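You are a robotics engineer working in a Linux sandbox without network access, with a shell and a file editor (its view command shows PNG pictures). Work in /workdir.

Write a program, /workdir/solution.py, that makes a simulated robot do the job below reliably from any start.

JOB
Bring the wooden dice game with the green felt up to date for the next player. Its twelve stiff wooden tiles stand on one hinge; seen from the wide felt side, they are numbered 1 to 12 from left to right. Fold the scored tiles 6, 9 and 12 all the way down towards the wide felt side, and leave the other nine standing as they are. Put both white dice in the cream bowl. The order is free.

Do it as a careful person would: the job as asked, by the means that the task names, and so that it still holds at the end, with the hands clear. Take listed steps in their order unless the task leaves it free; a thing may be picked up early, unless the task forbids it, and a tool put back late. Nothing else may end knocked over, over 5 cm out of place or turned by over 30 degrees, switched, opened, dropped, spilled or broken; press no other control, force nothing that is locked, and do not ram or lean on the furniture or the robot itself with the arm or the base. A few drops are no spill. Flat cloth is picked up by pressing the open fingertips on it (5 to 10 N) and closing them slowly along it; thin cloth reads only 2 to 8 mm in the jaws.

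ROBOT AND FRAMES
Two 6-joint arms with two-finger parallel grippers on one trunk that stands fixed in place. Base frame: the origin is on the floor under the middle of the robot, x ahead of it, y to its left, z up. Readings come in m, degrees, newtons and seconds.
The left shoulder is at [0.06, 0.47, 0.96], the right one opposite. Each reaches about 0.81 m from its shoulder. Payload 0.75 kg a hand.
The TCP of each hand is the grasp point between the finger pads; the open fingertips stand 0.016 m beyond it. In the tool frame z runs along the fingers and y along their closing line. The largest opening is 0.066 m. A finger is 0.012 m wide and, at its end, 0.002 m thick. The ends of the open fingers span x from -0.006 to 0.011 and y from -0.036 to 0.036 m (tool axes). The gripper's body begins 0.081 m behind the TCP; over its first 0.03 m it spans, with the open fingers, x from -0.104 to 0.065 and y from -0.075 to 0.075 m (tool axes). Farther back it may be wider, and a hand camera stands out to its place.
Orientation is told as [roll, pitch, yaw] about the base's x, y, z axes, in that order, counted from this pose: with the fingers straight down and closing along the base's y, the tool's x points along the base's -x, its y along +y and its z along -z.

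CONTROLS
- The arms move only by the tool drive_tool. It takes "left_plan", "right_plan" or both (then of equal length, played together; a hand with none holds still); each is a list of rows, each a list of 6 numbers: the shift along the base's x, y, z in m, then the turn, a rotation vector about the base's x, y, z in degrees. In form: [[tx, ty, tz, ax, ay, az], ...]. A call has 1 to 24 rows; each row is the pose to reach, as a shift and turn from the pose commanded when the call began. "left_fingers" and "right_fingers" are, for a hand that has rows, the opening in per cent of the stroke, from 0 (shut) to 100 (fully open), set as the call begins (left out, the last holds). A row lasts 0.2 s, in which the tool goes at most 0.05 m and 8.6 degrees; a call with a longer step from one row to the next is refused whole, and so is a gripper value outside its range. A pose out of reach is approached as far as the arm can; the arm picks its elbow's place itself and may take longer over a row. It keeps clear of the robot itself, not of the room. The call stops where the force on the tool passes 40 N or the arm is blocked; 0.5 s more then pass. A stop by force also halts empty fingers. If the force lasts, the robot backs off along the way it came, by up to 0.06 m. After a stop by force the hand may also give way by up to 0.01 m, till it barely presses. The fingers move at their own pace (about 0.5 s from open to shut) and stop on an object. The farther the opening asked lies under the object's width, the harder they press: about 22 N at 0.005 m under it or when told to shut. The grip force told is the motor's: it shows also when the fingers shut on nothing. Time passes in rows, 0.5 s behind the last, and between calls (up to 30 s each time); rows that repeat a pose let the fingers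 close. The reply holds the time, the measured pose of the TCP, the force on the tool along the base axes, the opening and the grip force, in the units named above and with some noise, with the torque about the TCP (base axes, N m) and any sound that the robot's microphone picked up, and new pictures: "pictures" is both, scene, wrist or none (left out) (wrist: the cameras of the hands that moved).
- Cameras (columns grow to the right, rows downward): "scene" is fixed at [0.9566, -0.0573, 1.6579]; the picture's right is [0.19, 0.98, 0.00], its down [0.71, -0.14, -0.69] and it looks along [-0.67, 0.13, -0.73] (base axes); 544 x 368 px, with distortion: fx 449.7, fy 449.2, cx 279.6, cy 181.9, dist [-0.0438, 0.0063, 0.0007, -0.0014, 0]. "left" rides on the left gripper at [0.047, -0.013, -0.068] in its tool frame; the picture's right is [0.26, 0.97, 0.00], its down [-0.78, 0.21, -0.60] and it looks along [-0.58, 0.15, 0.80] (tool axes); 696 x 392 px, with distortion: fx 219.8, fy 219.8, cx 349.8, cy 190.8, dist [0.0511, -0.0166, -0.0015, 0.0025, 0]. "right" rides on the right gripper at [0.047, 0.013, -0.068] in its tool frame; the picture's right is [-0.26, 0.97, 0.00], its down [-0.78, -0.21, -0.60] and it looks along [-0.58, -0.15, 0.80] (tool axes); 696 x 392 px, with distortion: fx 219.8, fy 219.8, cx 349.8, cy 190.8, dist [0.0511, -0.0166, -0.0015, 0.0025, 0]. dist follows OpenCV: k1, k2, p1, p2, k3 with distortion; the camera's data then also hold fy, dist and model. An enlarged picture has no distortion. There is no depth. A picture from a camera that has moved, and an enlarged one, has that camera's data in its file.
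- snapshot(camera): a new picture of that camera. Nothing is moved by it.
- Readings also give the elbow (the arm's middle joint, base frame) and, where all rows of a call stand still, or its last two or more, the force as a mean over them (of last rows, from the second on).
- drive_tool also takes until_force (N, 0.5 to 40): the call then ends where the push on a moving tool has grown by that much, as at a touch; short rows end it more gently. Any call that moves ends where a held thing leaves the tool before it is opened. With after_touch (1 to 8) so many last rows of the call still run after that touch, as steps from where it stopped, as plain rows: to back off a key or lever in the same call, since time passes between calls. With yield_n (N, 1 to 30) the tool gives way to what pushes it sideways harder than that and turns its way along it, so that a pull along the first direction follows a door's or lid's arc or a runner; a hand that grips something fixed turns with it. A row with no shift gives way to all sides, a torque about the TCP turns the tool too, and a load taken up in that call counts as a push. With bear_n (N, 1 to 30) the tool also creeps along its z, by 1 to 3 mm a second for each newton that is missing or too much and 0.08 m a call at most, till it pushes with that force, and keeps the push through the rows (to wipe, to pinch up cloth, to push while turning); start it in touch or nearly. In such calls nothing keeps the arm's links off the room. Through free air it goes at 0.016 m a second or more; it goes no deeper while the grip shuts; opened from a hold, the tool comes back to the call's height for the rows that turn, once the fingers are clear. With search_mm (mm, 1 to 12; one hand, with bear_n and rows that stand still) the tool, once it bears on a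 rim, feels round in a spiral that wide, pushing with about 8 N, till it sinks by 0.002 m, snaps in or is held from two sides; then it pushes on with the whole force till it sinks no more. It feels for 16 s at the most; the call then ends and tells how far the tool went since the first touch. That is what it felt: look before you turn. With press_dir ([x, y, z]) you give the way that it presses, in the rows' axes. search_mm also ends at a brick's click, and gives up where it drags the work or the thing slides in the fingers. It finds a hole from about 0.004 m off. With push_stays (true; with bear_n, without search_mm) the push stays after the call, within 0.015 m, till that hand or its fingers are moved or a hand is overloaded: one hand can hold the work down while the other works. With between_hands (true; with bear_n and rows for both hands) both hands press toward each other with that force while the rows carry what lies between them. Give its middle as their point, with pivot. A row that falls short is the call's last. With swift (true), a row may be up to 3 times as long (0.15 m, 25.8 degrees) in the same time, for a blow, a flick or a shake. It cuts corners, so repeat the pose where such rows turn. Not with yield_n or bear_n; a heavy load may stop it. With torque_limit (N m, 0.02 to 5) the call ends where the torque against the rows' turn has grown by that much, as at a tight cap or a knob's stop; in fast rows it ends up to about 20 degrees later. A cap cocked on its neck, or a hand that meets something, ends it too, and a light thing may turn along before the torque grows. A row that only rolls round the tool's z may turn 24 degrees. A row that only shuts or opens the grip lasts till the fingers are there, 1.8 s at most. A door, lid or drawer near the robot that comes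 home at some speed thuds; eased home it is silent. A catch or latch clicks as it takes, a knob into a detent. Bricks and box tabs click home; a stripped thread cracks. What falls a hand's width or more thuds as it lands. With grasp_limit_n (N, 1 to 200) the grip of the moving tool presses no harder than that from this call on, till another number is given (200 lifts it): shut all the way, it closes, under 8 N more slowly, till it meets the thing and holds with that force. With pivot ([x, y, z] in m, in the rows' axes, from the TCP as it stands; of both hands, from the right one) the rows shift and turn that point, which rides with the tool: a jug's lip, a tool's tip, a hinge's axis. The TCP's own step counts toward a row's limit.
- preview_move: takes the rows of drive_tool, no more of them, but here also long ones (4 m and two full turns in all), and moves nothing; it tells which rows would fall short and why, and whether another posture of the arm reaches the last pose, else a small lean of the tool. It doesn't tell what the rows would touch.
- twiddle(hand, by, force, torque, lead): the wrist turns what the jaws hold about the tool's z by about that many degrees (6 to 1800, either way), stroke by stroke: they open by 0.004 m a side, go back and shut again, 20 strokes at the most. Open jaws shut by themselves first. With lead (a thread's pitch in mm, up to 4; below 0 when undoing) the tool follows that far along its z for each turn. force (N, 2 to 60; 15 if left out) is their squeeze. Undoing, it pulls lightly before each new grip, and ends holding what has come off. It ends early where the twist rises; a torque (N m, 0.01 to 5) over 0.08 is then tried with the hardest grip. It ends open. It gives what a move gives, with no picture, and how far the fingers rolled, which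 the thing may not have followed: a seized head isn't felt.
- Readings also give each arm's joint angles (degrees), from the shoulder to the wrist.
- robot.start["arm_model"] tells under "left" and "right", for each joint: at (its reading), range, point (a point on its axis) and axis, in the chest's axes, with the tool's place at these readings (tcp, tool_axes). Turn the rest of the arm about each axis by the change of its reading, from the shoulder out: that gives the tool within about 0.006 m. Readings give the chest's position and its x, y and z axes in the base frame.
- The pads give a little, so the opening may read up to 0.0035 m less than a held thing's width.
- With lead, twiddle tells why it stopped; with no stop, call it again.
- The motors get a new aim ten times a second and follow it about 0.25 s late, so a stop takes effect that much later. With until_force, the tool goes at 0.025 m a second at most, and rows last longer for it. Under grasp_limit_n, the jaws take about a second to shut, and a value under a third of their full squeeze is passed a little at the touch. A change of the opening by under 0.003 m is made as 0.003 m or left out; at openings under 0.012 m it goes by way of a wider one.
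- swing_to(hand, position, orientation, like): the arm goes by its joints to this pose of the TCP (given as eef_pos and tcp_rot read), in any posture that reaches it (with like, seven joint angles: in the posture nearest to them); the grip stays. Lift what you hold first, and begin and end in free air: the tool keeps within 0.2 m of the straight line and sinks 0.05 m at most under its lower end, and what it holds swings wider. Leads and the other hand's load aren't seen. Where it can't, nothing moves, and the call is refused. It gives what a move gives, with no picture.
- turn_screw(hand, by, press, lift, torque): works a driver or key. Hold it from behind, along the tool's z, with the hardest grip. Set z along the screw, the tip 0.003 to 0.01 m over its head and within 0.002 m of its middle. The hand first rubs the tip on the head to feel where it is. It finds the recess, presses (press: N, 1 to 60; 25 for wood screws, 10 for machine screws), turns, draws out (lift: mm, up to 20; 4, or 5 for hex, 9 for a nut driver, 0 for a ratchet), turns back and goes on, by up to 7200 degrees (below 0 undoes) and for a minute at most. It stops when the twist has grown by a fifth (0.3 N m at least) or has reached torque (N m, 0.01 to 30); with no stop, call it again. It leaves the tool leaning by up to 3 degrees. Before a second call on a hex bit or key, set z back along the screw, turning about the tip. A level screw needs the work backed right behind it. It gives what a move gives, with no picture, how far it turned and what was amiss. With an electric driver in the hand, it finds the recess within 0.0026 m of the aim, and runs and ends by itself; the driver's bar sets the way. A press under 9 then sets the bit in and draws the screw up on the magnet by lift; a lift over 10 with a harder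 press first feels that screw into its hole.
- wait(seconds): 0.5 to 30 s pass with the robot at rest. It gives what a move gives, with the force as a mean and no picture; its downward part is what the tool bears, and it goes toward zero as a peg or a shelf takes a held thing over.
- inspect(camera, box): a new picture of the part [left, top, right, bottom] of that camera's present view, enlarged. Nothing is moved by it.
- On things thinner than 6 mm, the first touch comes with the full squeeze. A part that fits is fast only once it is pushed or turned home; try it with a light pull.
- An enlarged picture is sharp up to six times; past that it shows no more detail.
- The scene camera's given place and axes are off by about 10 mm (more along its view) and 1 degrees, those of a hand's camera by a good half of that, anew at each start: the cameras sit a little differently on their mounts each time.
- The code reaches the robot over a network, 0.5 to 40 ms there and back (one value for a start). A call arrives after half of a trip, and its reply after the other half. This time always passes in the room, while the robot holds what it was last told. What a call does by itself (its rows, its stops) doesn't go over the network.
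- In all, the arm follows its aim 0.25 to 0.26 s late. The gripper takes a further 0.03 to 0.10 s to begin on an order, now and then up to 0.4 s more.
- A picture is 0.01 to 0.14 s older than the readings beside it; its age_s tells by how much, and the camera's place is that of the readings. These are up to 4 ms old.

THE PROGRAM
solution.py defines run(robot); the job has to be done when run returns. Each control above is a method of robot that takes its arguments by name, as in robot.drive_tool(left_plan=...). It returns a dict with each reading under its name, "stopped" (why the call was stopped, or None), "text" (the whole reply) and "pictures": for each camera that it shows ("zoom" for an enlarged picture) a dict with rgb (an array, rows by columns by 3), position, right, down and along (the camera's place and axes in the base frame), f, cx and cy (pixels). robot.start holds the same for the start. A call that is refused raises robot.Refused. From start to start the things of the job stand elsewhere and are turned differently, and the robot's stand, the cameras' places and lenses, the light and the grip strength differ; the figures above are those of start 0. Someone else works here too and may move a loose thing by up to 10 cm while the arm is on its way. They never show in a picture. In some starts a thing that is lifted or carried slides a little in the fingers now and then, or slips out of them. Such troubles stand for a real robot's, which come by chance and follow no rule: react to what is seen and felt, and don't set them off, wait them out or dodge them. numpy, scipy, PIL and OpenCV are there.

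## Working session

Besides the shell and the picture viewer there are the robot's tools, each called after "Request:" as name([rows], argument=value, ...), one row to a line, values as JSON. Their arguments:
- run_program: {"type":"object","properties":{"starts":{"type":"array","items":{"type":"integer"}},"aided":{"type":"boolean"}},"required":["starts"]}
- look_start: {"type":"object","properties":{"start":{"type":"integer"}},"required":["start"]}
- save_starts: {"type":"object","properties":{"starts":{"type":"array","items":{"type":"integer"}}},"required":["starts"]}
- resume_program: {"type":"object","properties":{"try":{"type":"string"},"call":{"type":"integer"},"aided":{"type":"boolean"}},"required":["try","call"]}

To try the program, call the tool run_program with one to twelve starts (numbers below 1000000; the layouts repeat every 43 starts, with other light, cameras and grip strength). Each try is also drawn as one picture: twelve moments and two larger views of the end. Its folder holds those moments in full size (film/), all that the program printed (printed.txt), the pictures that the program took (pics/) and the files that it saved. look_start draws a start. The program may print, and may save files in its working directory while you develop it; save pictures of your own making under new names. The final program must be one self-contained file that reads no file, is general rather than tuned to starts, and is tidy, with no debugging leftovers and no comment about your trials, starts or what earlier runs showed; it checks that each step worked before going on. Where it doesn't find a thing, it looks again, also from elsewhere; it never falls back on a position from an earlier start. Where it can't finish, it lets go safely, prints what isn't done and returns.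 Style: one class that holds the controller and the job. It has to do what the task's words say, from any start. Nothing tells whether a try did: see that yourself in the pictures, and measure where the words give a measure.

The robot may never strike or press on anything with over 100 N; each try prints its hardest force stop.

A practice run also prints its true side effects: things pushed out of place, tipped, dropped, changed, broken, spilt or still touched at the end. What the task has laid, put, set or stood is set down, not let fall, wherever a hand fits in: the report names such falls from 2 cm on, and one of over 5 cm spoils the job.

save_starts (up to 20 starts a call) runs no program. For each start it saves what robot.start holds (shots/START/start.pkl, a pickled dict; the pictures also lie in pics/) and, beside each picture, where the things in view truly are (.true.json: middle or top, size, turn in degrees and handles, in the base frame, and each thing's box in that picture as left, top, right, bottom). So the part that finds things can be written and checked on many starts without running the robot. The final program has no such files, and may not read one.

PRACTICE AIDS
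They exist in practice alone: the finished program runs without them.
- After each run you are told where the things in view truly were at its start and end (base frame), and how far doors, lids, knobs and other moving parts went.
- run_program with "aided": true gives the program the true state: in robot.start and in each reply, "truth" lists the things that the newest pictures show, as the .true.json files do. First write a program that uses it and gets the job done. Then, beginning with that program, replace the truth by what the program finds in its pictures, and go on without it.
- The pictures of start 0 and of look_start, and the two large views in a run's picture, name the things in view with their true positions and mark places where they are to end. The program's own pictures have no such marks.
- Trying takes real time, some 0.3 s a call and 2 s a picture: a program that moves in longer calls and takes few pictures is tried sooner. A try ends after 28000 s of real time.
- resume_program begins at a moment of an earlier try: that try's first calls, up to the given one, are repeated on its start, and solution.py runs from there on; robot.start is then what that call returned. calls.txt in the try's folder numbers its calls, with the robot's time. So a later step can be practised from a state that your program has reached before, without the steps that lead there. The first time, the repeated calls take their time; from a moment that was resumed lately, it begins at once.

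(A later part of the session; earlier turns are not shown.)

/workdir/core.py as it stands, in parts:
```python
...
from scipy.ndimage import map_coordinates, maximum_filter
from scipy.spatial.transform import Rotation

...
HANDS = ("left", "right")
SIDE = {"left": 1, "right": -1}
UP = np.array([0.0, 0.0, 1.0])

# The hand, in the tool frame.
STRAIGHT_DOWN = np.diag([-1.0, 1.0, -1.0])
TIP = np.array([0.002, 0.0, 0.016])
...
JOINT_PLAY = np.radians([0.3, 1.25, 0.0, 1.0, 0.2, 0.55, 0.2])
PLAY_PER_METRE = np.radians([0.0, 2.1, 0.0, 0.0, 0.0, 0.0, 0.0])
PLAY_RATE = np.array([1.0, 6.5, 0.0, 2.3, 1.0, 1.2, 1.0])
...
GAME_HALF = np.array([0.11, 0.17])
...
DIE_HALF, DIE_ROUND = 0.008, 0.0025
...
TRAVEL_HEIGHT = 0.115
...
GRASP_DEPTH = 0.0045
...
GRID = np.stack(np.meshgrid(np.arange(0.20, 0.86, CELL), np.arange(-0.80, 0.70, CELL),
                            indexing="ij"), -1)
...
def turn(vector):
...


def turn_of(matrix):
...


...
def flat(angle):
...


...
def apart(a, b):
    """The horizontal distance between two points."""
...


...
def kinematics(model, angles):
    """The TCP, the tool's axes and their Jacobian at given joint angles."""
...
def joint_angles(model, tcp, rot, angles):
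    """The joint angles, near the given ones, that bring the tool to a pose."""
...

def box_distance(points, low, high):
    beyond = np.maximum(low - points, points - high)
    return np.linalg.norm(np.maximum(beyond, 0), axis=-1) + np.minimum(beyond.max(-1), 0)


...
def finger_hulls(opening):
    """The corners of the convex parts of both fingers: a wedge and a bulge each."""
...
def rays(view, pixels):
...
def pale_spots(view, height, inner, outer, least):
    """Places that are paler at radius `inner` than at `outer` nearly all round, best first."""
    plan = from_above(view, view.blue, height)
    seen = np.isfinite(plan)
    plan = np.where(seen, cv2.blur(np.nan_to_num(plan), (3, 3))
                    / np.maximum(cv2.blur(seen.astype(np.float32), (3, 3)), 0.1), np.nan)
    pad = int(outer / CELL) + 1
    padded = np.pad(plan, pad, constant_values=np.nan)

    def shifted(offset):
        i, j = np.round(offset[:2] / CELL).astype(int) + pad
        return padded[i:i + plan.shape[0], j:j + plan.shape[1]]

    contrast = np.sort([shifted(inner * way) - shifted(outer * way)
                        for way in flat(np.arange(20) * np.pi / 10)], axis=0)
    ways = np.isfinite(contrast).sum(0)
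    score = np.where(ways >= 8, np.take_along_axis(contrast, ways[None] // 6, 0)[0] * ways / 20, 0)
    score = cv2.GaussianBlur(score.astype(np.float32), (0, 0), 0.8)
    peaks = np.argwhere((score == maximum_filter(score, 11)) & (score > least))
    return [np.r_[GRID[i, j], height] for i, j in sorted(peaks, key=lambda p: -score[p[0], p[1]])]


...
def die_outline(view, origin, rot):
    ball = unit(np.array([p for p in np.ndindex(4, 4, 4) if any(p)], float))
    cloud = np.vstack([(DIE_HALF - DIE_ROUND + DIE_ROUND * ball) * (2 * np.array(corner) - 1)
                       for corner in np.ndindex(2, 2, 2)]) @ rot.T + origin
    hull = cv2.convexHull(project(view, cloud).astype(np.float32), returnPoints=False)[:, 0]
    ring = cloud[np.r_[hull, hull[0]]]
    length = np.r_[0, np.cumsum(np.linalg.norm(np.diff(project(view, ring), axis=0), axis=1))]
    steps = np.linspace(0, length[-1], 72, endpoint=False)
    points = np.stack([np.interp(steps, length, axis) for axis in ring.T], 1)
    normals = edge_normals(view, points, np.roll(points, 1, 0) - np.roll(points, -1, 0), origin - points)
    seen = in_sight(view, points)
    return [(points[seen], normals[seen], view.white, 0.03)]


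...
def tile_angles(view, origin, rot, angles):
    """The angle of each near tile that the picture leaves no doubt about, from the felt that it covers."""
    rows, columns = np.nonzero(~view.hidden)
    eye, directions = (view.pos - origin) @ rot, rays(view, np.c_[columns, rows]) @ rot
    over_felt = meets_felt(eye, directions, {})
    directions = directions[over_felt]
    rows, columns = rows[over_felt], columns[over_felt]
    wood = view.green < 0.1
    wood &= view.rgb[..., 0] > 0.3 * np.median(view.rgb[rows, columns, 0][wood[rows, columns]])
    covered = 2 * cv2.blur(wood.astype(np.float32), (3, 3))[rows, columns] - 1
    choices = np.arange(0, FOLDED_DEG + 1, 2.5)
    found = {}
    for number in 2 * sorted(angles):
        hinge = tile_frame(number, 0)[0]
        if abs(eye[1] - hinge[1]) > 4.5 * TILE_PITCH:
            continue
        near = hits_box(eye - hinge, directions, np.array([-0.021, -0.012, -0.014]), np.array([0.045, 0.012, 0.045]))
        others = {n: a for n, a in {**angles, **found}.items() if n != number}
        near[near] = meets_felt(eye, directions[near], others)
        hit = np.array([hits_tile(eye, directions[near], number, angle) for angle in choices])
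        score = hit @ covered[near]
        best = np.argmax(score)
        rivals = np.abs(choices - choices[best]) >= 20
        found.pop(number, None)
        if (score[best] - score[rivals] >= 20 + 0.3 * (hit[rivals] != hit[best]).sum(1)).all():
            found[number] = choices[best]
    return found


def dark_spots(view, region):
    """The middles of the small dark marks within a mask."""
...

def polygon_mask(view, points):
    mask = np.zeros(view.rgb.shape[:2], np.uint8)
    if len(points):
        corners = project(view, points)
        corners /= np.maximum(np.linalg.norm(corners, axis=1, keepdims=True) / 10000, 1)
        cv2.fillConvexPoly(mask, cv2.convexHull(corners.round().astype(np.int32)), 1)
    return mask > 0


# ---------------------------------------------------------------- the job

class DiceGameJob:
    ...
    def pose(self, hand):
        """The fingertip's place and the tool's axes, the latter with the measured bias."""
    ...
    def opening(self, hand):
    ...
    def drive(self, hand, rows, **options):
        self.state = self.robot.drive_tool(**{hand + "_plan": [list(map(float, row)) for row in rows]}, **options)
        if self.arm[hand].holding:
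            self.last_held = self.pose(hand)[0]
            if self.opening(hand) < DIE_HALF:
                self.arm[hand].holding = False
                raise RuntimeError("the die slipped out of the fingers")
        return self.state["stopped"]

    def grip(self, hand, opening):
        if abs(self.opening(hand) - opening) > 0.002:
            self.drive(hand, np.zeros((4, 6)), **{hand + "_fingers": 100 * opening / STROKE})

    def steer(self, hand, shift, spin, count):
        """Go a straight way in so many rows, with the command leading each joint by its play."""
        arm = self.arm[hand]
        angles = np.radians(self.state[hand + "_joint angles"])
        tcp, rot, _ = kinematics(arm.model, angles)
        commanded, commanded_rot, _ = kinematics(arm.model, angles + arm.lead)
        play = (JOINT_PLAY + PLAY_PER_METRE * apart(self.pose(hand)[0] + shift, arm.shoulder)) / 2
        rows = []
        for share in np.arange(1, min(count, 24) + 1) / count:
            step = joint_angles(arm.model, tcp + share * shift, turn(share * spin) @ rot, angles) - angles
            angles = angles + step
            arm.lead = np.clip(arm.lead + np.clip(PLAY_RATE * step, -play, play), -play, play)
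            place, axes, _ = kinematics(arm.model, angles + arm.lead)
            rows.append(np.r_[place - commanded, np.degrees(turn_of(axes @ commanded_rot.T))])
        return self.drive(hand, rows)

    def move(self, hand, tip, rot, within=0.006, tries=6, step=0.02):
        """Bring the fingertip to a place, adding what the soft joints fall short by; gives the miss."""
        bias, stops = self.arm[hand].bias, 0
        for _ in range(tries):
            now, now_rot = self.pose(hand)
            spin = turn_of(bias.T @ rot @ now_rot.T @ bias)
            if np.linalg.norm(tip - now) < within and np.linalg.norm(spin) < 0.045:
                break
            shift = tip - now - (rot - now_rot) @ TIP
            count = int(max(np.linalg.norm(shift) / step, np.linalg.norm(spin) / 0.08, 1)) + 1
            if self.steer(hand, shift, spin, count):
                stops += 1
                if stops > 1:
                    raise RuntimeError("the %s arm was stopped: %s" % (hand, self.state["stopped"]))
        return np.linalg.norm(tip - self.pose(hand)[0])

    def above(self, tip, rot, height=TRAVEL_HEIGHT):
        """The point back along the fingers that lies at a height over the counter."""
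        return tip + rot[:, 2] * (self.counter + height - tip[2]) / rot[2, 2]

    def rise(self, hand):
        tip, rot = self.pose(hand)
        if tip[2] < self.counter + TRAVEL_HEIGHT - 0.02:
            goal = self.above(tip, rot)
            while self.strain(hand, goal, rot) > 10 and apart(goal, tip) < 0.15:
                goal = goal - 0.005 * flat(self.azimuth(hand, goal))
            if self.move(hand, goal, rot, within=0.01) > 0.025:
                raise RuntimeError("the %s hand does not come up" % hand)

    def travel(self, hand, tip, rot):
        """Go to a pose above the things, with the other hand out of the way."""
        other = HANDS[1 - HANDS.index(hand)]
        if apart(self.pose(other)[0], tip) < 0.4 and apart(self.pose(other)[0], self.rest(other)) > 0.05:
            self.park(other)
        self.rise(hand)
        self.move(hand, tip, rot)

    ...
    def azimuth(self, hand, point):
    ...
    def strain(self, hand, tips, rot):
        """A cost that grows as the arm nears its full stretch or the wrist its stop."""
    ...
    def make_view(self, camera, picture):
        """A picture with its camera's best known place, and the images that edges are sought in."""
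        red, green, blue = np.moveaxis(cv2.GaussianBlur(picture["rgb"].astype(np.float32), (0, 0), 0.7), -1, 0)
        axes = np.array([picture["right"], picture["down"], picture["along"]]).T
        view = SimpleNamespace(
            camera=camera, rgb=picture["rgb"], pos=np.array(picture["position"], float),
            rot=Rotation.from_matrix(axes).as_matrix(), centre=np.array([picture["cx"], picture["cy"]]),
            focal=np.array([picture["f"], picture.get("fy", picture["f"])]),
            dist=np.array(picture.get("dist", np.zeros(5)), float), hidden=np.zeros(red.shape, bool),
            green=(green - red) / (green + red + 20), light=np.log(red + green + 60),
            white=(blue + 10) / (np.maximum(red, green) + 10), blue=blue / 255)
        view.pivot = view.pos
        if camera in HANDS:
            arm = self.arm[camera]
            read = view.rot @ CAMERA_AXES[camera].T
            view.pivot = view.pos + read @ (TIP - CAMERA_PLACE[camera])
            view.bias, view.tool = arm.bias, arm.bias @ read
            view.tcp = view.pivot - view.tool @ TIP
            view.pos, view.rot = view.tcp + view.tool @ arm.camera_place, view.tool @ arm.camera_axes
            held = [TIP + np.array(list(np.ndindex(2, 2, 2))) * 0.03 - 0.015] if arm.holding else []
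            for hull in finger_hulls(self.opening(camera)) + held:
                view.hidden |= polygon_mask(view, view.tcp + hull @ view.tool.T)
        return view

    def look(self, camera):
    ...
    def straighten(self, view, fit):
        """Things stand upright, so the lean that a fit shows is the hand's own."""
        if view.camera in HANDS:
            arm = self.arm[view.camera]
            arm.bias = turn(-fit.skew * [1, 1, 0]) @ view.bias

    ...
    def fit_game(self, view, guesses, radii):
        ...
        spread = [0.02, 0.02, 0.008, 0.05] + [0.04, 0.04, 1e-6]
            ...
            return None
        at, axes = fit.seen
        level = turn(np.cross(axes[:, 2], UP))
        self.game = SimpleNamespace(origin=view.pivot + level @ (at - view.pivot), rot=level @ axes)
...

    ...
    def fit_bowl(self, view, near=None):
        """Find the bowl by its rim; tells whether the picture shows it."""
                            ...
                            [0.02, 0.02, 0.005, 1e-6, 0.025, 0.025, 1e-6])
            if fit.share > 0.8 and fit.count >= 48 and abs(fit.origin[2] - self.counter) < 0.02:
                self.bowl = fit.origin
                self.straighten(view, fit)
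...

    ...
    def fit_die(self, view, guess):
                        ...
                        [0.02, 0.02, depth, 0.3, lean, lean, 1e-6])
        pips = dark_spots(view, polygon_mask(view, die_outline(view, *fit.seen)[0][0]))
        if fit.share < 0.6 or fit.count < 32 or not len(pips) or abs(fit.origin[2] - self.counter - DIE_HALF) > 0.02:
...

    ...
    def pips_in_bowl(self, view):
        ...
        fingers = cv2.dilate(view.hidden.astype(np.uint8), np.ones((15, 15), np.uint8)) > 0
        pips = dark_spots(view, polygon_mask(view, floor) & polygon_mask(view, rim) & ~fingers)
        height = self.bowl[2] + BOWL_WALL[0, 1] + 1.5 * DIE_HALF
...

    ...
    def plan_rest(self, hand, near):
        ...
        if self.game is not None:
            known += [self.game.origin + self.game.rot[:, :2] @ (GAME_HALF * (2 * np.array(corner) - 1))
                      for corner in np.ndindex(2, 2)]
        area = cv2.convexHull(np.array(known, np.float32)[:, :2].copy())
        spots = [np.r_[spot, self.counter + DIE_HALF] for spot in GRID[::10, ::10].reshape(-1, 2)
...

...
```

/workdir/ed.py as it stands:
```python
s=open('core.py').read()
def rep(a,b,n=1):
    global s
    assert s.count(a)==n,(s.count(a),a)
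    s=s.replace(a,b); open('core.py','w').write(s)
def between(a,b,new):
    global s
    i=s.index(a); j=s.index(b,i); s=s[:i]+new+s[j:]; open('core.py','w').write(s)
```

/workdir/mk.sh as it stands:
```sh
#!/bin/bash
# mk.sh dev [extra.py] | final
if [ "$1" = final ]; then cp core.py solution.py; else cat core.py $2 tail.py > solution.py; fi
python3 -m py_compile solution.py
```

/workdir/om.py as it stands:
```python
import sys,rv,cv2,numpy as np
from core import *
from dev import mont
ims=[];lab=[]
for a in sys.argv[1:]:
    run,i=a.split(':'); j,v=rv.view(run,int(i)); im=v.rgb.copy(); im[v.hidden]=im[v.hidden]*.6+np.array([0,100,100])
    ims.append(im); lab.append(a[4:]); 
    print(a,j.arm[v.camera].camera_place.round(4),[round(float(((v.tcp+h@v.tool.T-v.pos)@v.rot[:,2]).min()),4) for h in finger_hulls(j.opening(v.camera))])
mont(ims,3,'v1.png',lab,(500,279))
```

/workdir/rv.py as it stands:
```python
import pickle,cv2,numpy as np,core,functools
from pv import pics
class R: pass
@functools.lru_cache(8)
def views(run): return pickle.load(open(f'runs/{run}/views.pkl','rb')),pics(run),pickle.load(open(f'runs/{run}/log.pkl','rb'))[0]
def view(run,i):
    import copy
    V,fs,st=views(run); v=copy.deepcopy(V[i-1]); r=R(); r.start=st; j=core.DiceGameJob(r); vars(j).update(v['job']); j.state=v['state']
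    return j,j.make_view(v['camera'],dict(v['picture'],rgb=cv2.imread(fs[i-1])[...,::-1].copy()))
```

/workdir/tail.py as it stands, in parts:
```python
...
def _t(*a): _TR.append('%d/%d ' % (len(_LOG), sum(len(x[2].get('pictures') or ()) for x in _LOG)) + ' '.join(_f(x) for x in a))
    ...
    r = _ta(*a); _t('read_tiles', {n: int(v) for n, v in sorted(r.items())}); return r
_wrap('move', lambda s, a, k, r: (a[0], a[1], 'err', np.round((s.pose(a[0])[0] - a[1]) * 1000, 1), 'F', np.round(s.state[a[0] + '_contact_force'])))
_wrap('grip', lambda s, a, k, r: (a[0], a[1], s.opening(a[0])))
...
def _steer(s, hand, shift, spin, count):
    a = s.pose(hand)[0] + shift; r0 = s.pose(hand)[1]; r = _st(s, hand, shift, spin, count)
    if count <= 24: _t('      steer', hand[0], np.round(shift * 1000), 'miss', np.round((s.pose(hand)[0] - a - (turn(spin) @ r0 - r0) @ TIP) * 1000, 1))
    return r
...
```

View /workdir/v1.png

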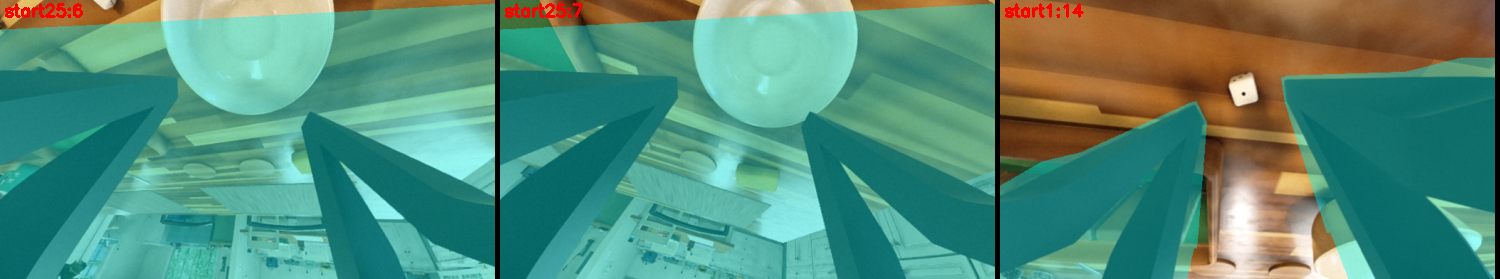

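```bash
cd /workdir && cat > /tmp/e.py <<'EOF'
from ed import *
between('def polygon_mask(view, points):','# ---------------------------------------------------------------- the job','''def covered_by(view, points):
    """The pixels that the convex body round some points covers."""
    faces = ConvexHull(np.vstack([points - view.pos, np.zeros(3)]), qhull_options="QJ").equations
    return (view.sights @ faces[faces[:, 3] > -1e-7, :3].T < 0).all(-1)


''')
rep("from scipy.spatial.transform","from scipy.spatial import ConvexHull\nfrom scipy.spatial.transform")
rep('''            for hull in finger_hulls(self.opening(camera)) + held:
                view.hidden |= polygon_mask(view, view.tcp + hull @ view.tool.T)
        return view
''','''            hulls = [view.tcp + hull @ view.tool.T for hull in finger_hulls(self.opening(camera)) + held]
        view.sights = rays(view, np.indices(red.shape)[::-1].reshape(2, -1).T).reshape(*red.shape, 3)
        for hull in hulls:
            view.hidden |= covered_by(view, hull)
        return view
''')
rep("        view.pivot = view.pos\n","        view.pivot, hulls = view.pos, []\n")
rep("held = [TIP + np.array(list(np.ndindex(2, 2, 2))) * 0.03 - 0.015] if arm.holding else []",
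    "held = [TIP - GRASP_DEPTH * UP + 1.4 * DIE_HALF * CUBE] if arm.holding else []")
rep("UP = np.array([0.0, 0.0, 1.0])\n","UP = np.array([0.0, 0.0, 1.0])\nCUBE = 2.0 * np.array(list(np.ndindex(2, 2, 2))) - 1\n")
rep('''np.vstack([(DIE_HALF - DIE_ROUND + DIE_ROUND * ball) * (2 * np.array(corner) - 1)
                       for corner in np.ndindex(2, 2, 2)]) @ rot.T + origin''','''np.vstack([(DIE_HALF - DIE_ROUND + DIE_ROUND * ball) * corner for corner in CUBE]) @ rot.T + origin''')
rep("pips = dark_spots(view, polygon_mask(view, die_outline(view, *fit.seen)[0][0]))",
    "at, axes = fit.seen\n        pips = dark_spots(view, covered_by(view, at + (DIE_HALF - DIE_ROUND / 2) * CUBE @ axes.T) & ~view.hidden)")
rep("polygon_mask(view, floor) & polygon_mask(view, rim)","covered_by(view, floor) & covered_by(view, rim)")
rep("rays(view, np.c_[columns, rows]) @ rot","view.sights[rows, columns] @ rot")
rep('''            known += [self.game.origin + self.game.rot[:, :2] @ (GAME_HALF * (2 * np.array(corner) - 1))
                      for corner in np.ndindex(2, 2)]
''','''            known += list(self.game.origin + GAME_HALF * CUBE[::2, :2] @ self.game.rot[:, :2].T)
''')
EOF
./py /tmp/e.py; ./py om.py 015_start25:6 015_start1:18 015_start1:20 015_start2:15 015_start2:17 015_start27:12 015_start27:14 015_start27:16 015_start1:12; grep -v "steer\|grip" runs/015_start2/trace.txt | grep -v "   rim\|   die" | sed -n '/>> pick/,/>> view_tile/p' | cut -c1-130
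```

```text
015_start25:6 [ 0.038  -0.0068 -0.0576] [0.0206, -0.0008, 0.0338, 0.0138]
015_start1:18 [ 0.0352  0.0121 -0.0557] [0.0276, 0.0077, 0.0221, 0.0009]
015_start1:20 [ 0.0352  0.0121 -0.0557] [0.0276, 0.0077, 0.0221, 0.0009]
015_start2:15 [ 0.05   -0.0123 -0.069 ] [0.0371, 0.0158, 0.0509, 0.0311]
015_start2:17 [ 0.05   -0.0123 -0.069 ] [0.0371, 0.0158, 0.0509, 0.0311]
18/8 >> pick left fit([0.5306, 0.1904, 0.9312] yaw 75 skew [0.0, 0.0, 0.0] n 55 sh 0.76)
18/8 cheapest plan(left cost 0.6 gap 13.3 tilt 12 head -15 end [0.5315, 0.1902, 0.9268])
20/8 move left [0.5086, 0.1962, 1.0379] err [0.4, -2.1, -1.3] F [0.0, -1.0, -9.0]
23/10 fit_die left [0.532, 0.19, 0.9309] True
23/10 cheapest plan(left cost 1.0 gap 8.3 tilt 12 head -15 end [0.5391, 0.1856, 0.9218])
25/10 move left [0.5152, 0.192, 1.0379] err [-0.1, 0.5, -1.1] F [-23.0, 15.0, -12.0]
26/10 move left [0.532, 0.1875, 0.956] err [-1.5, 1.7, -0.9] F [4.0, -3.0, 7.0]
29/12 fit_die left [0.5382, 0.1858, 0.9262] False
29/12 !! pick RuntimeError('the die is not where it was seen')
30/12 move left [0.513, 0.194, 1.0379] err [3.2, -0.4, 0.5] F [0.0, 1.0, -9.0]
30/12 cheapest plan(left cost 16.8 gap 2.1 tilt 45 head -42 end [0.588, -0.013, 0.9461])
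30/12 cheapest plan(right cost 12.2 gap 2.6 tilt 39 head 42 end [0.5879, 0.0018, 0.9378])
30/12 cheapest plan(left cost 4.0 gap 8.3 tilt 12 head -15 end [0.5391, 0.1856, 0.9218])
30/12 cheapest plan(right cost 2363.2 gap 1.9 tilt 40 head 53 end [0.5399, 0.1881, 0.9227])
30/12 >> pick left fit([0.5382, 0.1858, 0.9262] yaw 75 skew [2.5, 1.3, 0.0] n 72 sh 1.00)
30/12 cheapest plan(left cost 4.0 gap 8.3 tilt 12 head -15 end [0.5391, 0.1856, 0.9218])
30/12 move left [0.5152, 0.192, 1.0379] err [1.0, 1.6, 0.5] F [0.0, 1.0, -9.0]
34/14 fit_die left [0.59, 0.18, 0.9309] True
35/15 fit_die left [0.66, 0.152, 0.9309] False
36/16 fit_die left [0.5382, 0.1858, 0.9262] False
36/16 cheapest plan(left cost 4.6 gap 5.2 tilt 20 head -8 end [0.6001, 0.1789, 0.9207])
37/16 move left [0.5579, 0.185, 1.0379] err [-1.0, -1.1, -3.1] F [-22.0, 16.0, -10.0]
40/18 fit_die left [0.594, 0.178, 0.9309] True
40/18 cheapest plan(left cost 4.2 gap 5.2 tilt 24 head -8 end [0.6037, 0.1774, 0.9217])
42/18 move left [0.5524, 0.1842, 1.0379] err [-0.4, 2.1, -1.3] F [26.0, -18.0, 10.0]
43/18 move left [0.5896, 0.1793, 0.9536] err [-2.3, 0.7, 0.2] F [-2.0, -1.0, 5.0]
46/20 fit_die left [0.6019, 0.1777, 0.9258] True
48/20 move left [0.6033, 0.1791, 0.9282] err [1.0, 0.5, -0.3] F [-25.0, 16.0, -5.0]
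51/22 fit_die left [0.6064, 0.1787, 0.9213] True
54/22 move left [0.61, 0.1787, 0.9168] err [0.2, 0.5, 0.8] F [26.0, -16.0, 1.0]
56/22 move left [0.556, 0.1872, 1.0379] err [3.4, -2.9, -0.8] F [0.0, 1.0, -9.0]
56/22 >> put_in_bowl left
56/22 cheapest plan(left cost 17.7 gap 2.1 tilt 45 head -42 end [0.588, -0.013, 0.9461])
57/22 move left [0.5203, 0.049, 1.0379] err [-2.8, 0.9, -1.1] F [17.0, -16.0, 5.0]
59/23 fit_bowl left True [0.5887, 0.0066, 0.9072]
60/24 pips_in_bowl []
60/24 cheapest plan(left cost 17.2 gap 2.1 tilt 45 head -41 end [0.5971, -0.0007, 0.935])
61/24 move left [0.5198, 0.0671, 1.0379] err [0.7, 0.3, -1.9] F [16.0, -16.0, 3.0]
62/24 move left [0.5453, 0.0447, 1.0039] err [-1.0, 2.1, -1.5] F [-17.0, 15.0, -5.0]
64/25 fit_bowl left False [0.5887, 0.0066, 0.9072]
65/25 move left [0.5191, 0.0692, 1.0379] err [1.6, 0.6, 3.1] F [18.0, -15.0, 2.0]
65/25 move left [0.5198, 0.0671, 1.0379] err [0.9, 2.7, 3.1] F [18.0, -15.0, 2.0]
67/26 fit_bowl left True [0.5886, 0.0075, 0.9075]
68/27 pips_in_bowl []
68/27 cheapest plan(left cost 17.2 gap 2.1 tilt 45 head -41 end [0.597, 0.0001, 0.9353])
68/27 move left [0.5198, 0.0677, 1.0379] err [0.5, 2.4, 2.7] F [19.0, -14.0, 3.0]
69/27 move left [0.5454, 0.0453, 1.0039] err [-1.0, -0.1, -1.5] F [-15.0, 13.0, -3.0]
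71/28 fit_bowl left False [0.5886, 0.0075, 0.9075]
72/28 move left [0.5184, 0.0676, 1.0379] err [0.9, -1.7, 0.6] F [18.0, -16.0, 3.0]
72/28 move left [0.5198, 0.0677, 1.0379] err [-0.5, -1.8, 0.6] F [18.0, -16.0, 3.0]
74/29 fit_bowl left True [0.5887, 0.0071, 0.9074]
75/30 pips_in_bowl []
75/30 cheapest plan(left cost 17.2 gap 2.1 tilt 45 head -41 end [0.5971, -0.0002, 0.9352])
75/30 move left [0.5198, 0.0674, 1.0379] err [-1.3, -0.9, 0.6] F [17.0, -15.0, 2.0]
76/30 move left [0.5454, 0.045, 1.0039] err [-1.6, 0.5, -2.8] F [-17.0, 14.0, -4.0]
78/31 fit_bowl left False [0.5887, 0.0071, 0.9074]
79/31 move left [0.5168, 0.0696, 1.0379] err [1.8, 0.1, 3.4] F [18.0, -14.0, 3.0]
79/31 move left [0.5198, 0.0674, 1.0379] err [-1.2, 2.3, 3.4] F [18.0, -14.0, 3.0]
81/32 fit_bowl left True [0.5886, 0.0073, 0.9076]
82/33 pips_in_bowl []
82/33 cheapest plan(left cost 17.2 gap 2.1 tilt 45 head -41 end [0.597, -0.0001, 0.9354])
82/33 move left [0.5199, 0.0674, 1.0379] err [-1.7, 2.7, 2.9] F [17.0, -14.0, 3.0]
83/33 move left [0.5455, 0.045, 1.0039] err [-2.3, 0.9, -2.4] F [-17.0, 15.0, -4.0]
85/34 fit_bowl left True [0.5895, 0.0065, 0.9072]
87/34 move left [0.5873, 0.0084, 0.9492] err [2.0, -0.1, -0.3] F [-25.0, 22.0, -6.0]
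87/34 >> set_down left [0.5979, -0.0009, 0.935]
90/34 move left [0.5979, -0.0009, 0.935] err [0.7, -0.5, -3.2] F [-0.0, 0.0, -8.0]
92/34 move left [0.5201, 0.0673, 1.0379] err [1.9, -2.3, 6.7] F [18.0, -16.0, 4.0]
93/34 move left [0.5481, 0.0427, 1.0372] err [-0.8, -1.2, 0.5] F [-23.0, 18.0, -10.0]
96/35 fit_bowl left True [0.564, 0.0289, 0.9095]
97/36 pips_in_bowl [[2, 3], [2, -2], [8, 4], [2, -6], [14, -11]]
97/36 count_in_bowl 1 -> 1
97/36 cheapest plan(left cost 7.8 gap 7.2 tilt 36 head -41 end [0.572, 0.0219, 0.9369])
97/36 cheapest plan(right cost 14.0 gap 2.5 tilt 42 head 45 end [0.5718, 0.0366, 0.9332])
97/36 >> find_dice [0.564, 0.0289, 0.9095]
97/36 >> park left
99/36 move left [0.3, 0.47, 1.1488] err [0.9, 1.0, 3.9] F [12.0, -2.0, 10.0]
99/36 >> park right
99/36 move right [0.3, -0.47, 1.1526] err [-4.6, -2.6, 1.7] F [0.0, 0.0, 1.0]
101/38 fit_die scene [0.368, 0.046, 0.9309] True
101/38 cheapest plan(left cost 0.7 gap 13.1 tilt 12 head -77 end [0.3728, 0.0459, 0.9266])
101/38 cheapest plan(right cost 3.6 gap 10.4 tilt 24 head 103 end [0.3721, 0.0486, 0.9269])
101/38 >> pick left fit([0.3725, 0.0469, 0.931] yaw 13 skew [0.0, 0.0, 0.0] n 44 sh 0.61)
101/38 cheapest plan(left cost 0.7 gap 13.1 tilt 12 head -77 end [0.3728, 0.0459, 0.9266])
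103/38 move left [0.3676, 0.069, 1.0379] err [-0.1, -1.0, -1.3] F [0.0, -1.0, -8.0]
106/40 fit_die left [0.392, 0.054, 0.9309] True
106/40 cheapest plan(left cost 1.0 gap 9.4 tilt 12 head -78 end [0.3933, 0.0489, 0.9229])
108/40 move left [0.3882, 0.0728, 1.0379] err [-0.3, 0.3, -2.7] F [-18.0, 20.0, -12.0]
109/40 move left [0.3918, 0.056, 0.9571] err [-0.8, 1.1, -1.7] F [4.0, -4.0, 6.0]
112/42 fit_die left [0.3931, 0.0498, 0.9273] True
115/42 move left [0.3921, 0.0514, 0.9343] err [-0.6, -0.1, 1.2] F [-16.0, 17.0, -6.0]
118/44 fit_die left [0.3924, 0.0499, 0.927] True
120/44 move left [0.3928, 0.0491, 0.9222] err [-0.8, -0.1, -0.8] F [-9.0, 9.0, -2.0]
122/44 move left [0.3881, 0.0724, 1.0379] err [4.1, -3.1, -2.7] F [-1.0, 1.0, -9.0]
122/44 >> put_in_bowl left
122/44 cheapest plan(left cost 8.1 gap 7.2 tilt 36 head -41 end [0.572, 0.0219, 0.9369])
123/44 move left [0.5168, 0.0702, 1.0379] err [-1.8, 2.9, -2.6] F [7.0, -6.0, 7.0]
125/45 fit_bowl left True [0.5628, 0.0302, 0.9108]
126/46 pips_in_bowl [[-6, 0], [-4, 2], [-2, 4], [0, 6], [2, 7], [2, 3], [2, -1], [6, 5], [3, -7], [16, -13]]
126/46 cheapest plan(left cost 14.9 gap 3.0 tilt 33 head -12 end [0.5541, 0.0165, 0.938])
127/46 move left [0.5053, 0.0592, 1.0379] err [1.0, -2.4, 0.6] F [-18.0, 17.0, -10.0]
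130/46 move left [0.5219, 0.0447, 1.0039] err [0.7, 1.0, -2.8] F [-6.0, 7.0, -9.0]
132/47 fit_bowl left True [0.5629, 0.0292, 0.9113]
134/47 move left [0.546, 0.0227, 0.9553] err [-1.6, -0.5, -2.2] F [-12.0, 11.0, -1.0]
134/47 >> set_down left [0.5542, 0.0155, 0.9385]
137/47 move left [0.5542, 0.0155, 0.9385] err [0.8, -0.5, 1.8] F [-20.0, 21.0, -3.0]
139/47 move left [0.5049, 0.0568, 1.0379] err [1.6, -0.8, -1.1] F [20.0, -17.0, 6.0]
140/47 move left [0.5215, 0.0655, 1.0413] err [0.1, -1.7, 0.6] F [-22.0, 19.0, -11.0]
143/48 fit_bowl left True [0.5613, 0.0304, 0.9125]
144/49 pips_in_bowl [[-20, 8], [-28, 3], [-23, -7], [-18, -2], [-18, -7], [-18, -12], [-12, -7], [3, 3], [3, -
144/49 count_in_bowl 2 -> 2
144/49 >> view_tile 12Traceback (most recent call last):
  File "/workdir/om.py", line 8, in <module>
    print(a,j.arm[v.camera].camera_place.round(4),[round(float(((v.tcp+h@v.tool.T-v.pos)@v.rot[:,2]).min()),4) for h in finger_hulls(j.opening(v.camera))])
            ~~~~~^^^^^^^^^^
KeyError: 'scene'
```

View /workdir/v1.png

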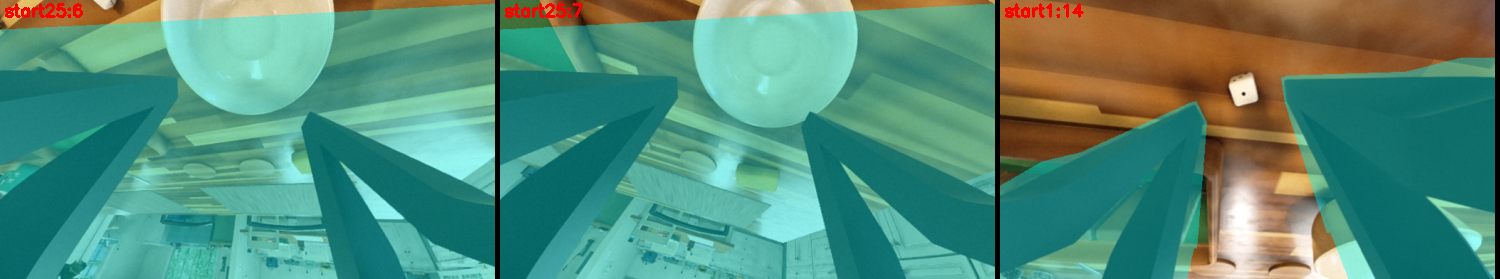

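```bash
cd /workdir && sed -i 's/^    print(a,j.arm.*$//' om.py && ./py om.py 015_start25:6 015_start1:18 015_start1:20 015_start2:23 015_start2:25 015_start2:34 015_start27:14 015_start27:16 015_start1:12; grep "^64/25\|^71/28\|^85/34\|^59/23" runs/015_start2/trace.txt | cut -c1-130;  grep -v "steer\|grip" runs/015_start27/trace.txt | grep -B1 "fit_die.*False\|fit_bowl.*False" | grep -v '^--' | cut -c1-130 | head -40
```

```text
59/23     rim_ou fit([0.5887, 0.0066, 0.9072] yaw 0 skew [0.6, 0.7, 0.0] n 91 sh 0.96)
59/23 fit_bowl left True [0.5887, 0.0066, 0.9072]
64/25     rim_ou fit([0.5906, 0.0043, 0.9085] yaw 0 skew [0.9, 0.6, 0.0] n 71 sh 0.78)
64/25     rim_ou fit([0.5691, 0.0411, 0.9172] yaw -0 skew [-2.2, 0.6, 0.0] n 28 sh 0.29)
64/25     rim_ou fit([0.5695, 0.0431, 0.9197] yaw 0 skew [-1.4, 0.8, 0.0] n 23 sh 0.24)
64/25     rim_ou fit([0.516, 0.0192, 0.9361] yaw 0 skew [0.1, 0.3, -0.0] n 18 sh 0.32)
64/25 fit_bowl left False [0.5887, 0.0066, 0.9072]
71/28     rim_ou fit([0.591, 0.0048, 0.9088] yaw 0 skew [0.8, 0.7, -0.0] n 72 sh 0.79)
71/28     rim_ou fit([0.5743, 0.0383, 0.919] yaw -0 skew [-1.1, 2.2, -0.0] n 36 sh 0.38)
71/28     rim_ou fit([0.5579, -0.0567, 0.9224] yaw -0 skew [0.3, 0.8, -0.0] n 9 sh 0.12)
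71/28     rim_ou fit([0.5532, 0.0339, 0.9167] yaw -0 skew [-0.7, -0.3, -0.0] n 20 sh 0.26)
71/28 fit_bowl left False [0.5886, 0.0075, 0.9075]
85/34     rim_ou fit([0.5895, 0.0065, 0.9072] yaw 0 skew [-0.0, -0.0, 0.0] n 78 sh 0.88)
85/34 fit_bowl left True [0.5895, 0.0065, 0.9072]
10/5     rim_ou fit([0.4519, 0.0844, 0.911] yaw -0 skew [-0.1, -0.1, -0.0] n 27 sh 0.23)
10/5 fit_bowl scene False None
13/6     rim_ou fit([0.5172, -0.2359, 0.9338] yaw 0 skew [-0.1, 0.6, 0.0] n 25 sh 0.25)
13/6 fit_bowl right False None
24/10     die_ou fit([0.7152, -0.3456, 0.9309] yaw 11 skew [0.0, -0.0, -0.0] n 14 sh 0.19)
24/10 fit_die scene [0.708, -0.354, 0.9309] False
25/11     die_ou fit([0.3815, -0.5486, 0.9309] yaw 1 skew [-0.0, 0.0, -0.0] n 25 sh 0.35)
25/11 fit_die scene [0.384, -0.542, 0.9309] False
26/12     die_ou fit([0.6942, -0.1939, 0.9309] yaw 1 skew [-0.0, 0.0, 0.0] n 29 sh 0.40)
26/12 fit_die scene [0.694, -0.196, 0.9309] False
68/26     die_ou fit([0.7151, -0.3459, 0.9309] yaw 36 skew [-0.0, 0.0, 0.0] n 15 sh 0.21)
68/26 fit_die scene [0.708, -0.354, 0.9309] False
69/27     die_ou fit([0.3815, -0.5486, 0.9309] yaw 1 skew [0.0, 0.0, -0.0] n 25 sh 0.35)
69/27 fit_die scene [0.384, -0.542, 0.9309] False
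70/28     die_ou fit([0.6941, -0.1938, 0.9309] yaw 1 skew [-0.0, 0.0, -0.0] n 29 sh 0.40)
70/28 fit_die scene [0.694, -0.192, 0.9309] False
71/29     die_ou fit([0.4239, -0.4155, 0.9309] yaw 1 skew [-0.0, -0.0, -0.0] n 28 sh 0.39)
71/29 fit_die scene [0.418, -0.42, 0.9309] False
72/30     die_ou fit([0.3742, 0.423, 0.9309] yaw -0 skew [-0.0, -0.0, 0.0] n 26 sh 0.36)
72/30 fit_die scene [0.37, 0.424, 0.9309] False
73/31     die_ou fit([0.421, -0.2706, 0.9309] yaw 1 skew [-0.0, -0.0, -0.0] n 25 sh 0.35)
73/31 fit_die scene [0.414, -0.278, 0.9309] False
78/33     die_ou fit([0.4852, -0.3495, 0.9309] yaw -1 skew [-0.3, -0.5, -0.0] n 19 sh 0.26)
78/33 fit_die left [0.48, -0.344, 0.9309] False
79/34     die_ou fit([0.4857, -0.3136, 0.9314] yaw 89 skew [-0.5, -0.1, 0.0] n 17 sh 0.24)
79/34 fit_die left [0.48, -0.318, 0.9309] False
80/35     die_ou fit([0.4858, -0.4131, 0.9306] yaw 73 skew [0.1, -0.5, -0.0] n 12 sh 0.17)
80/35 fit_die left [0.482, -0.412, 0.9309] False
81/36     die_ou fit([0.486, -0.242, 0.9303] yaw -0 skew [0.1, -0.1, -0.0] n 9 sh 0.12)
81/36 fit_die left [0.478, -0.242, 0.9309] False
82/37     die_ou fit([0.4838, -0.2783, 0.9316] yaw -0 skew [-0.5, -0.3, -0.0] n 18 sh 0.25)
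82/37 fit_die left [0.48, -0.274, 0.9309] False
83/38     die_ou fit([0.488, -0.228, 0.9287] yaw 91 skew [0.6, -0.0, 0.0] n 24 sh 0.33)
83/38 fit_die left [0.478, -0.222, 0.9309] False
```

View /workdir/v1.png

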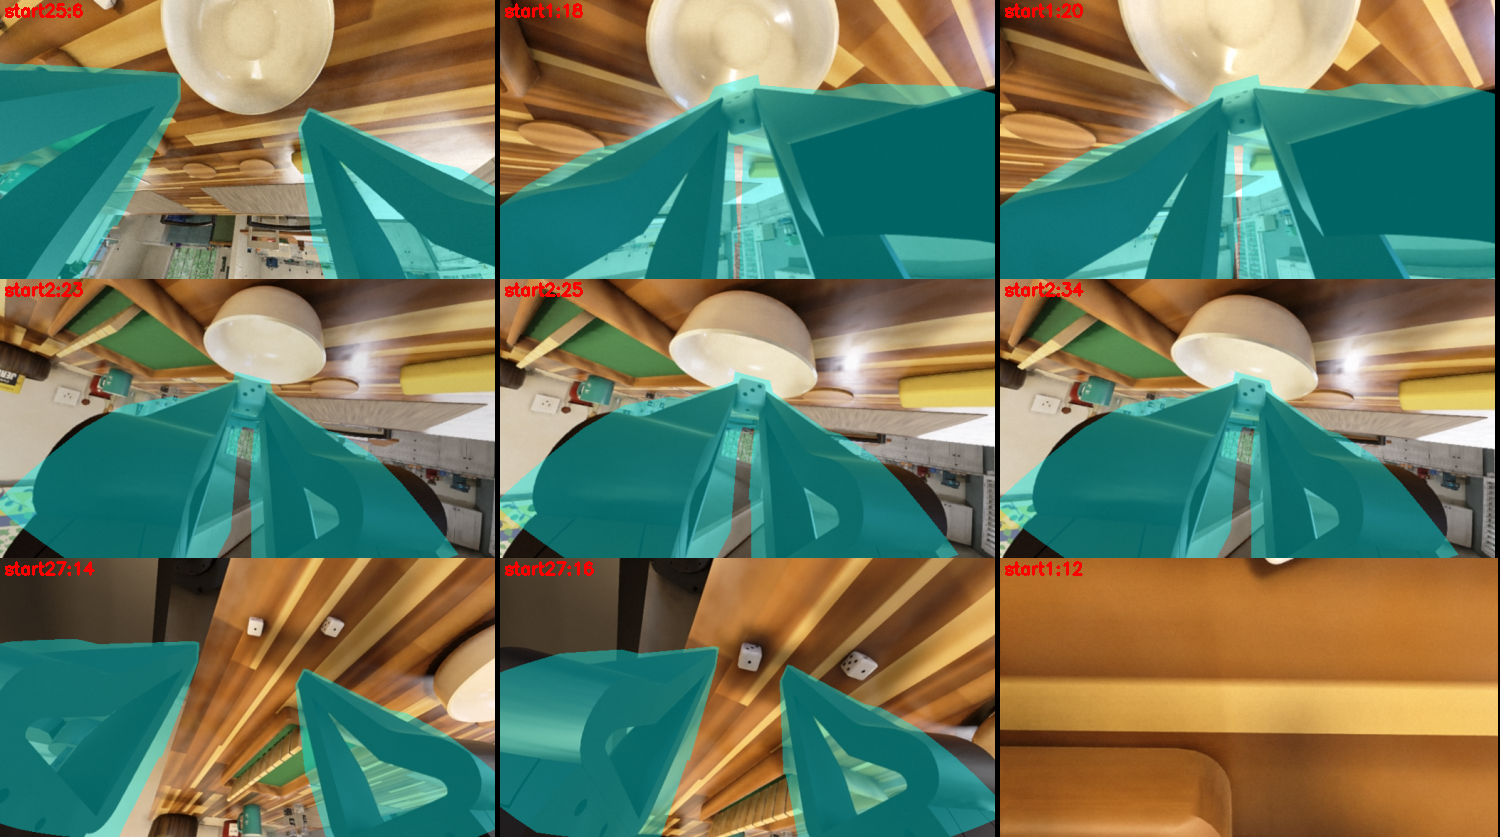

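```bash
cd /workdir && cat > /tmp/e.py <<'EOF'
from ed import *
between('    def steer(self','    def above(self','''    def steer(self, hand, shift, spin, count):
        """Go a straight way in so many rows, with the command leading each joint by its play.

        The hand strays from its readings within a call that flexes a nearly
        straight elbow much, so such a call is cut short. Tells whether it was whole.
        """
        arm = self.arm[hand]
        start = angles = np.radians(self.state[hand + "_joint angles"])
        tcp, rot, _ = kinematics(arm.model, angles)
        commanded, commanded_rot, _ = kinematics(arm.model, angles + arm.lead)
        play = (JOINT_PLAY + PLAY_PER_METRE * apart(self.pose(hand)[0] + shift, arm.shoulder)) / 2
        rows = []
        while len(rows) < min(count, 24) and abs(stretch(angles) - stretch(start)) < 0.3:
            share = (len(rows) + 1) / count
            step = joint_angles(arm.model, tcp + share * shift, turn(share * spin) @ rot, angles) - angles
            angles = angles + step
            arm.lead = np.clip(arm.lead + np.clip(PLAY_RATE * step, -play, play), -play, play)
            place, axes, _ = kinematics(arm.model, angles + arm.lead)
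            rows.append(np.r_[place - commanded, np.degrees(turn_of(axes @ commanded_rot.T))])
        self.drive(hand, rows)
        return len(rows) == count

    def move(self, hand, tip, rot, within=0.006, tries=5, step=0.02):
        """Bring the fingertip to a place, adding what the soft joints fall short by; gives the miss."""
        arm, stops = self.arm[hand], 0
        for _ in range(tries + 8):
            now, now_rot = self.pose(hand)
            spin = turn_of(arm.bias.T @ rot @ now_rot.T @ arm.bias)
            if not tries or np.linalg.norm(tip - now) < within and np.linalg.norm(spin) < 0.045:
                break
            shift = tip - now - (rot - now_rot) @ TIP
            pace = min(step, 0.03 / stretch(np.radians(self.state[hand + "_joint angles"])) ** 1.5)
            tries -= self.steer(hand, shift, spin, int(max(np.linalg.norm(shift) / pace, np.linalg.norm(spin) / 0.08, 1)) + 1)
            stops += bool(self.state["stopped"])
            if stops > 1:
                raise RuntimeError("the %s arm was stopped: %s" % (hand, self.state["stopped"]))
        return np.linalg.norm(tip - self.pose(hand)[0])

''')
rep('''def box_distance(''','''def stretch(angles):
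    """A measure that is 1 with the elbow at right angles and grows as the arm straightens."""
    return 1 / np.sin(np.clip(angles[3], 0.25, np.pi / 2))


def box_distance(''')
rep('''        return self.state["stopped"]

    def grip''','''
    def grip''')
between('    def rise(self','    def travel(self','''    def rise(self, hand):
        """Lift a hand to the travel height, as steeply as its reach allows."""
        tip, rot = self.pose(hand)
        if tip[2] < self.counter + TRAVEL_HEIGHT - 0.02:
            backs = np.arange(0, 0.07, 0.005)
            goals = np.r_[tip[:2], self.counter + TRAVEL_HEIGHT] - backs[:, None] * flat(self.azimuth(hand, tip))
            goal = goals[np.argmin(self.strain(hand, goals, rot) + (backs / 0.04) ** 2)]
            if self.move(hand, goal, rot, within=0.01) > 0.025:
                raise RuntimeError("the %s hand does not come up" % hand)

''')
rep('''        if view.camera in HANDS:
            spots = [spot for spot in spots if apart(spot, view.pos) < 0.35]
''','')
rep('''    peaks = np.argwhere((score == maximum_filter(score, 11)) & (score > least))
''','''    peaks = np.argwhere((score == maximum_filter(score, 11)) & (score > least) & (apart(GRID, view.pos[:2]) < view.reach))
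''')
rep("view.pivot, hulls = view.pos, []","view.pivot, view.reach, hulls = view.pos, np.inf, []")
rep("            view.bias, view.tool = arm.bias, arm.bias @ read\n","            view.bias, view.tool, view.reach = arm.bias, arm.bias @ read, 0.35\n")
rep('''            if fit.share > 0.8 and fit.count >= 48 and abs(fit.origin[2] - self.counter) < 0.02:
''','''            share, count = (0.8, 48) if near is None else (0.7 if apart(fit.origin, near) < 0.012 else 0.8, 30)
            if fit.share > share and fit.count >= count and abs(fit.origin[2] - self.counter) < 0.025:
''')
EOF
./py /tmp/e.py; python3 - <<'EOF'
s=open('tail.py').read()
s=s.replace("""    if count <= 24: _t('      steer', hand[0],""","""    if r: _t('      steer', hand[0],""")
s=s.replace("""(s.pose(a[0])[0] - a[1]) * 1000, 1), 'F',""","""(s.pose(a[0])[0] - a[1]) * 1000, 1), 'el', round(s.state[a[0] + '_joint angles'][3]), 'F',""")
open('tail.py','w').write(s)
EOF
./mk.sh dev; cat > /tmp/t.py <<'EOF'
import rv,numpy as np,core
from core import *
fe=core.fit_edges
def f(*a,**k): r=fe(*a,**k); print('   ',r.origin.round(4),r.count,round(r.share,2)); return r
core.fit_edges=f
for run,i in (('015_start25',6),('015_start1',18),('015_start1',20),('015_start2',25),('015_start2',28)):
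    j,v=rv.view(run,i); print(run,i,j.fit_bowl(v,j.bowl))
EOF
./py /tmp/t.py
```

```text
    [0.5296 0.1799 0.9216] 79 1.0
015_start25 6 True
    [ 0.4709 -0.0352  0.9214] 40 0.89
015_start1 18 True
    [ 0.4706 -0.0358  0.9214] 41 1.0
015_start1 20 True
    [0.5906 0.0043 0.9085] 72 0.78
015_start2 25 True
    [0.591  0.0048 0.9087] 72 0.78
015_start2 28 True
```

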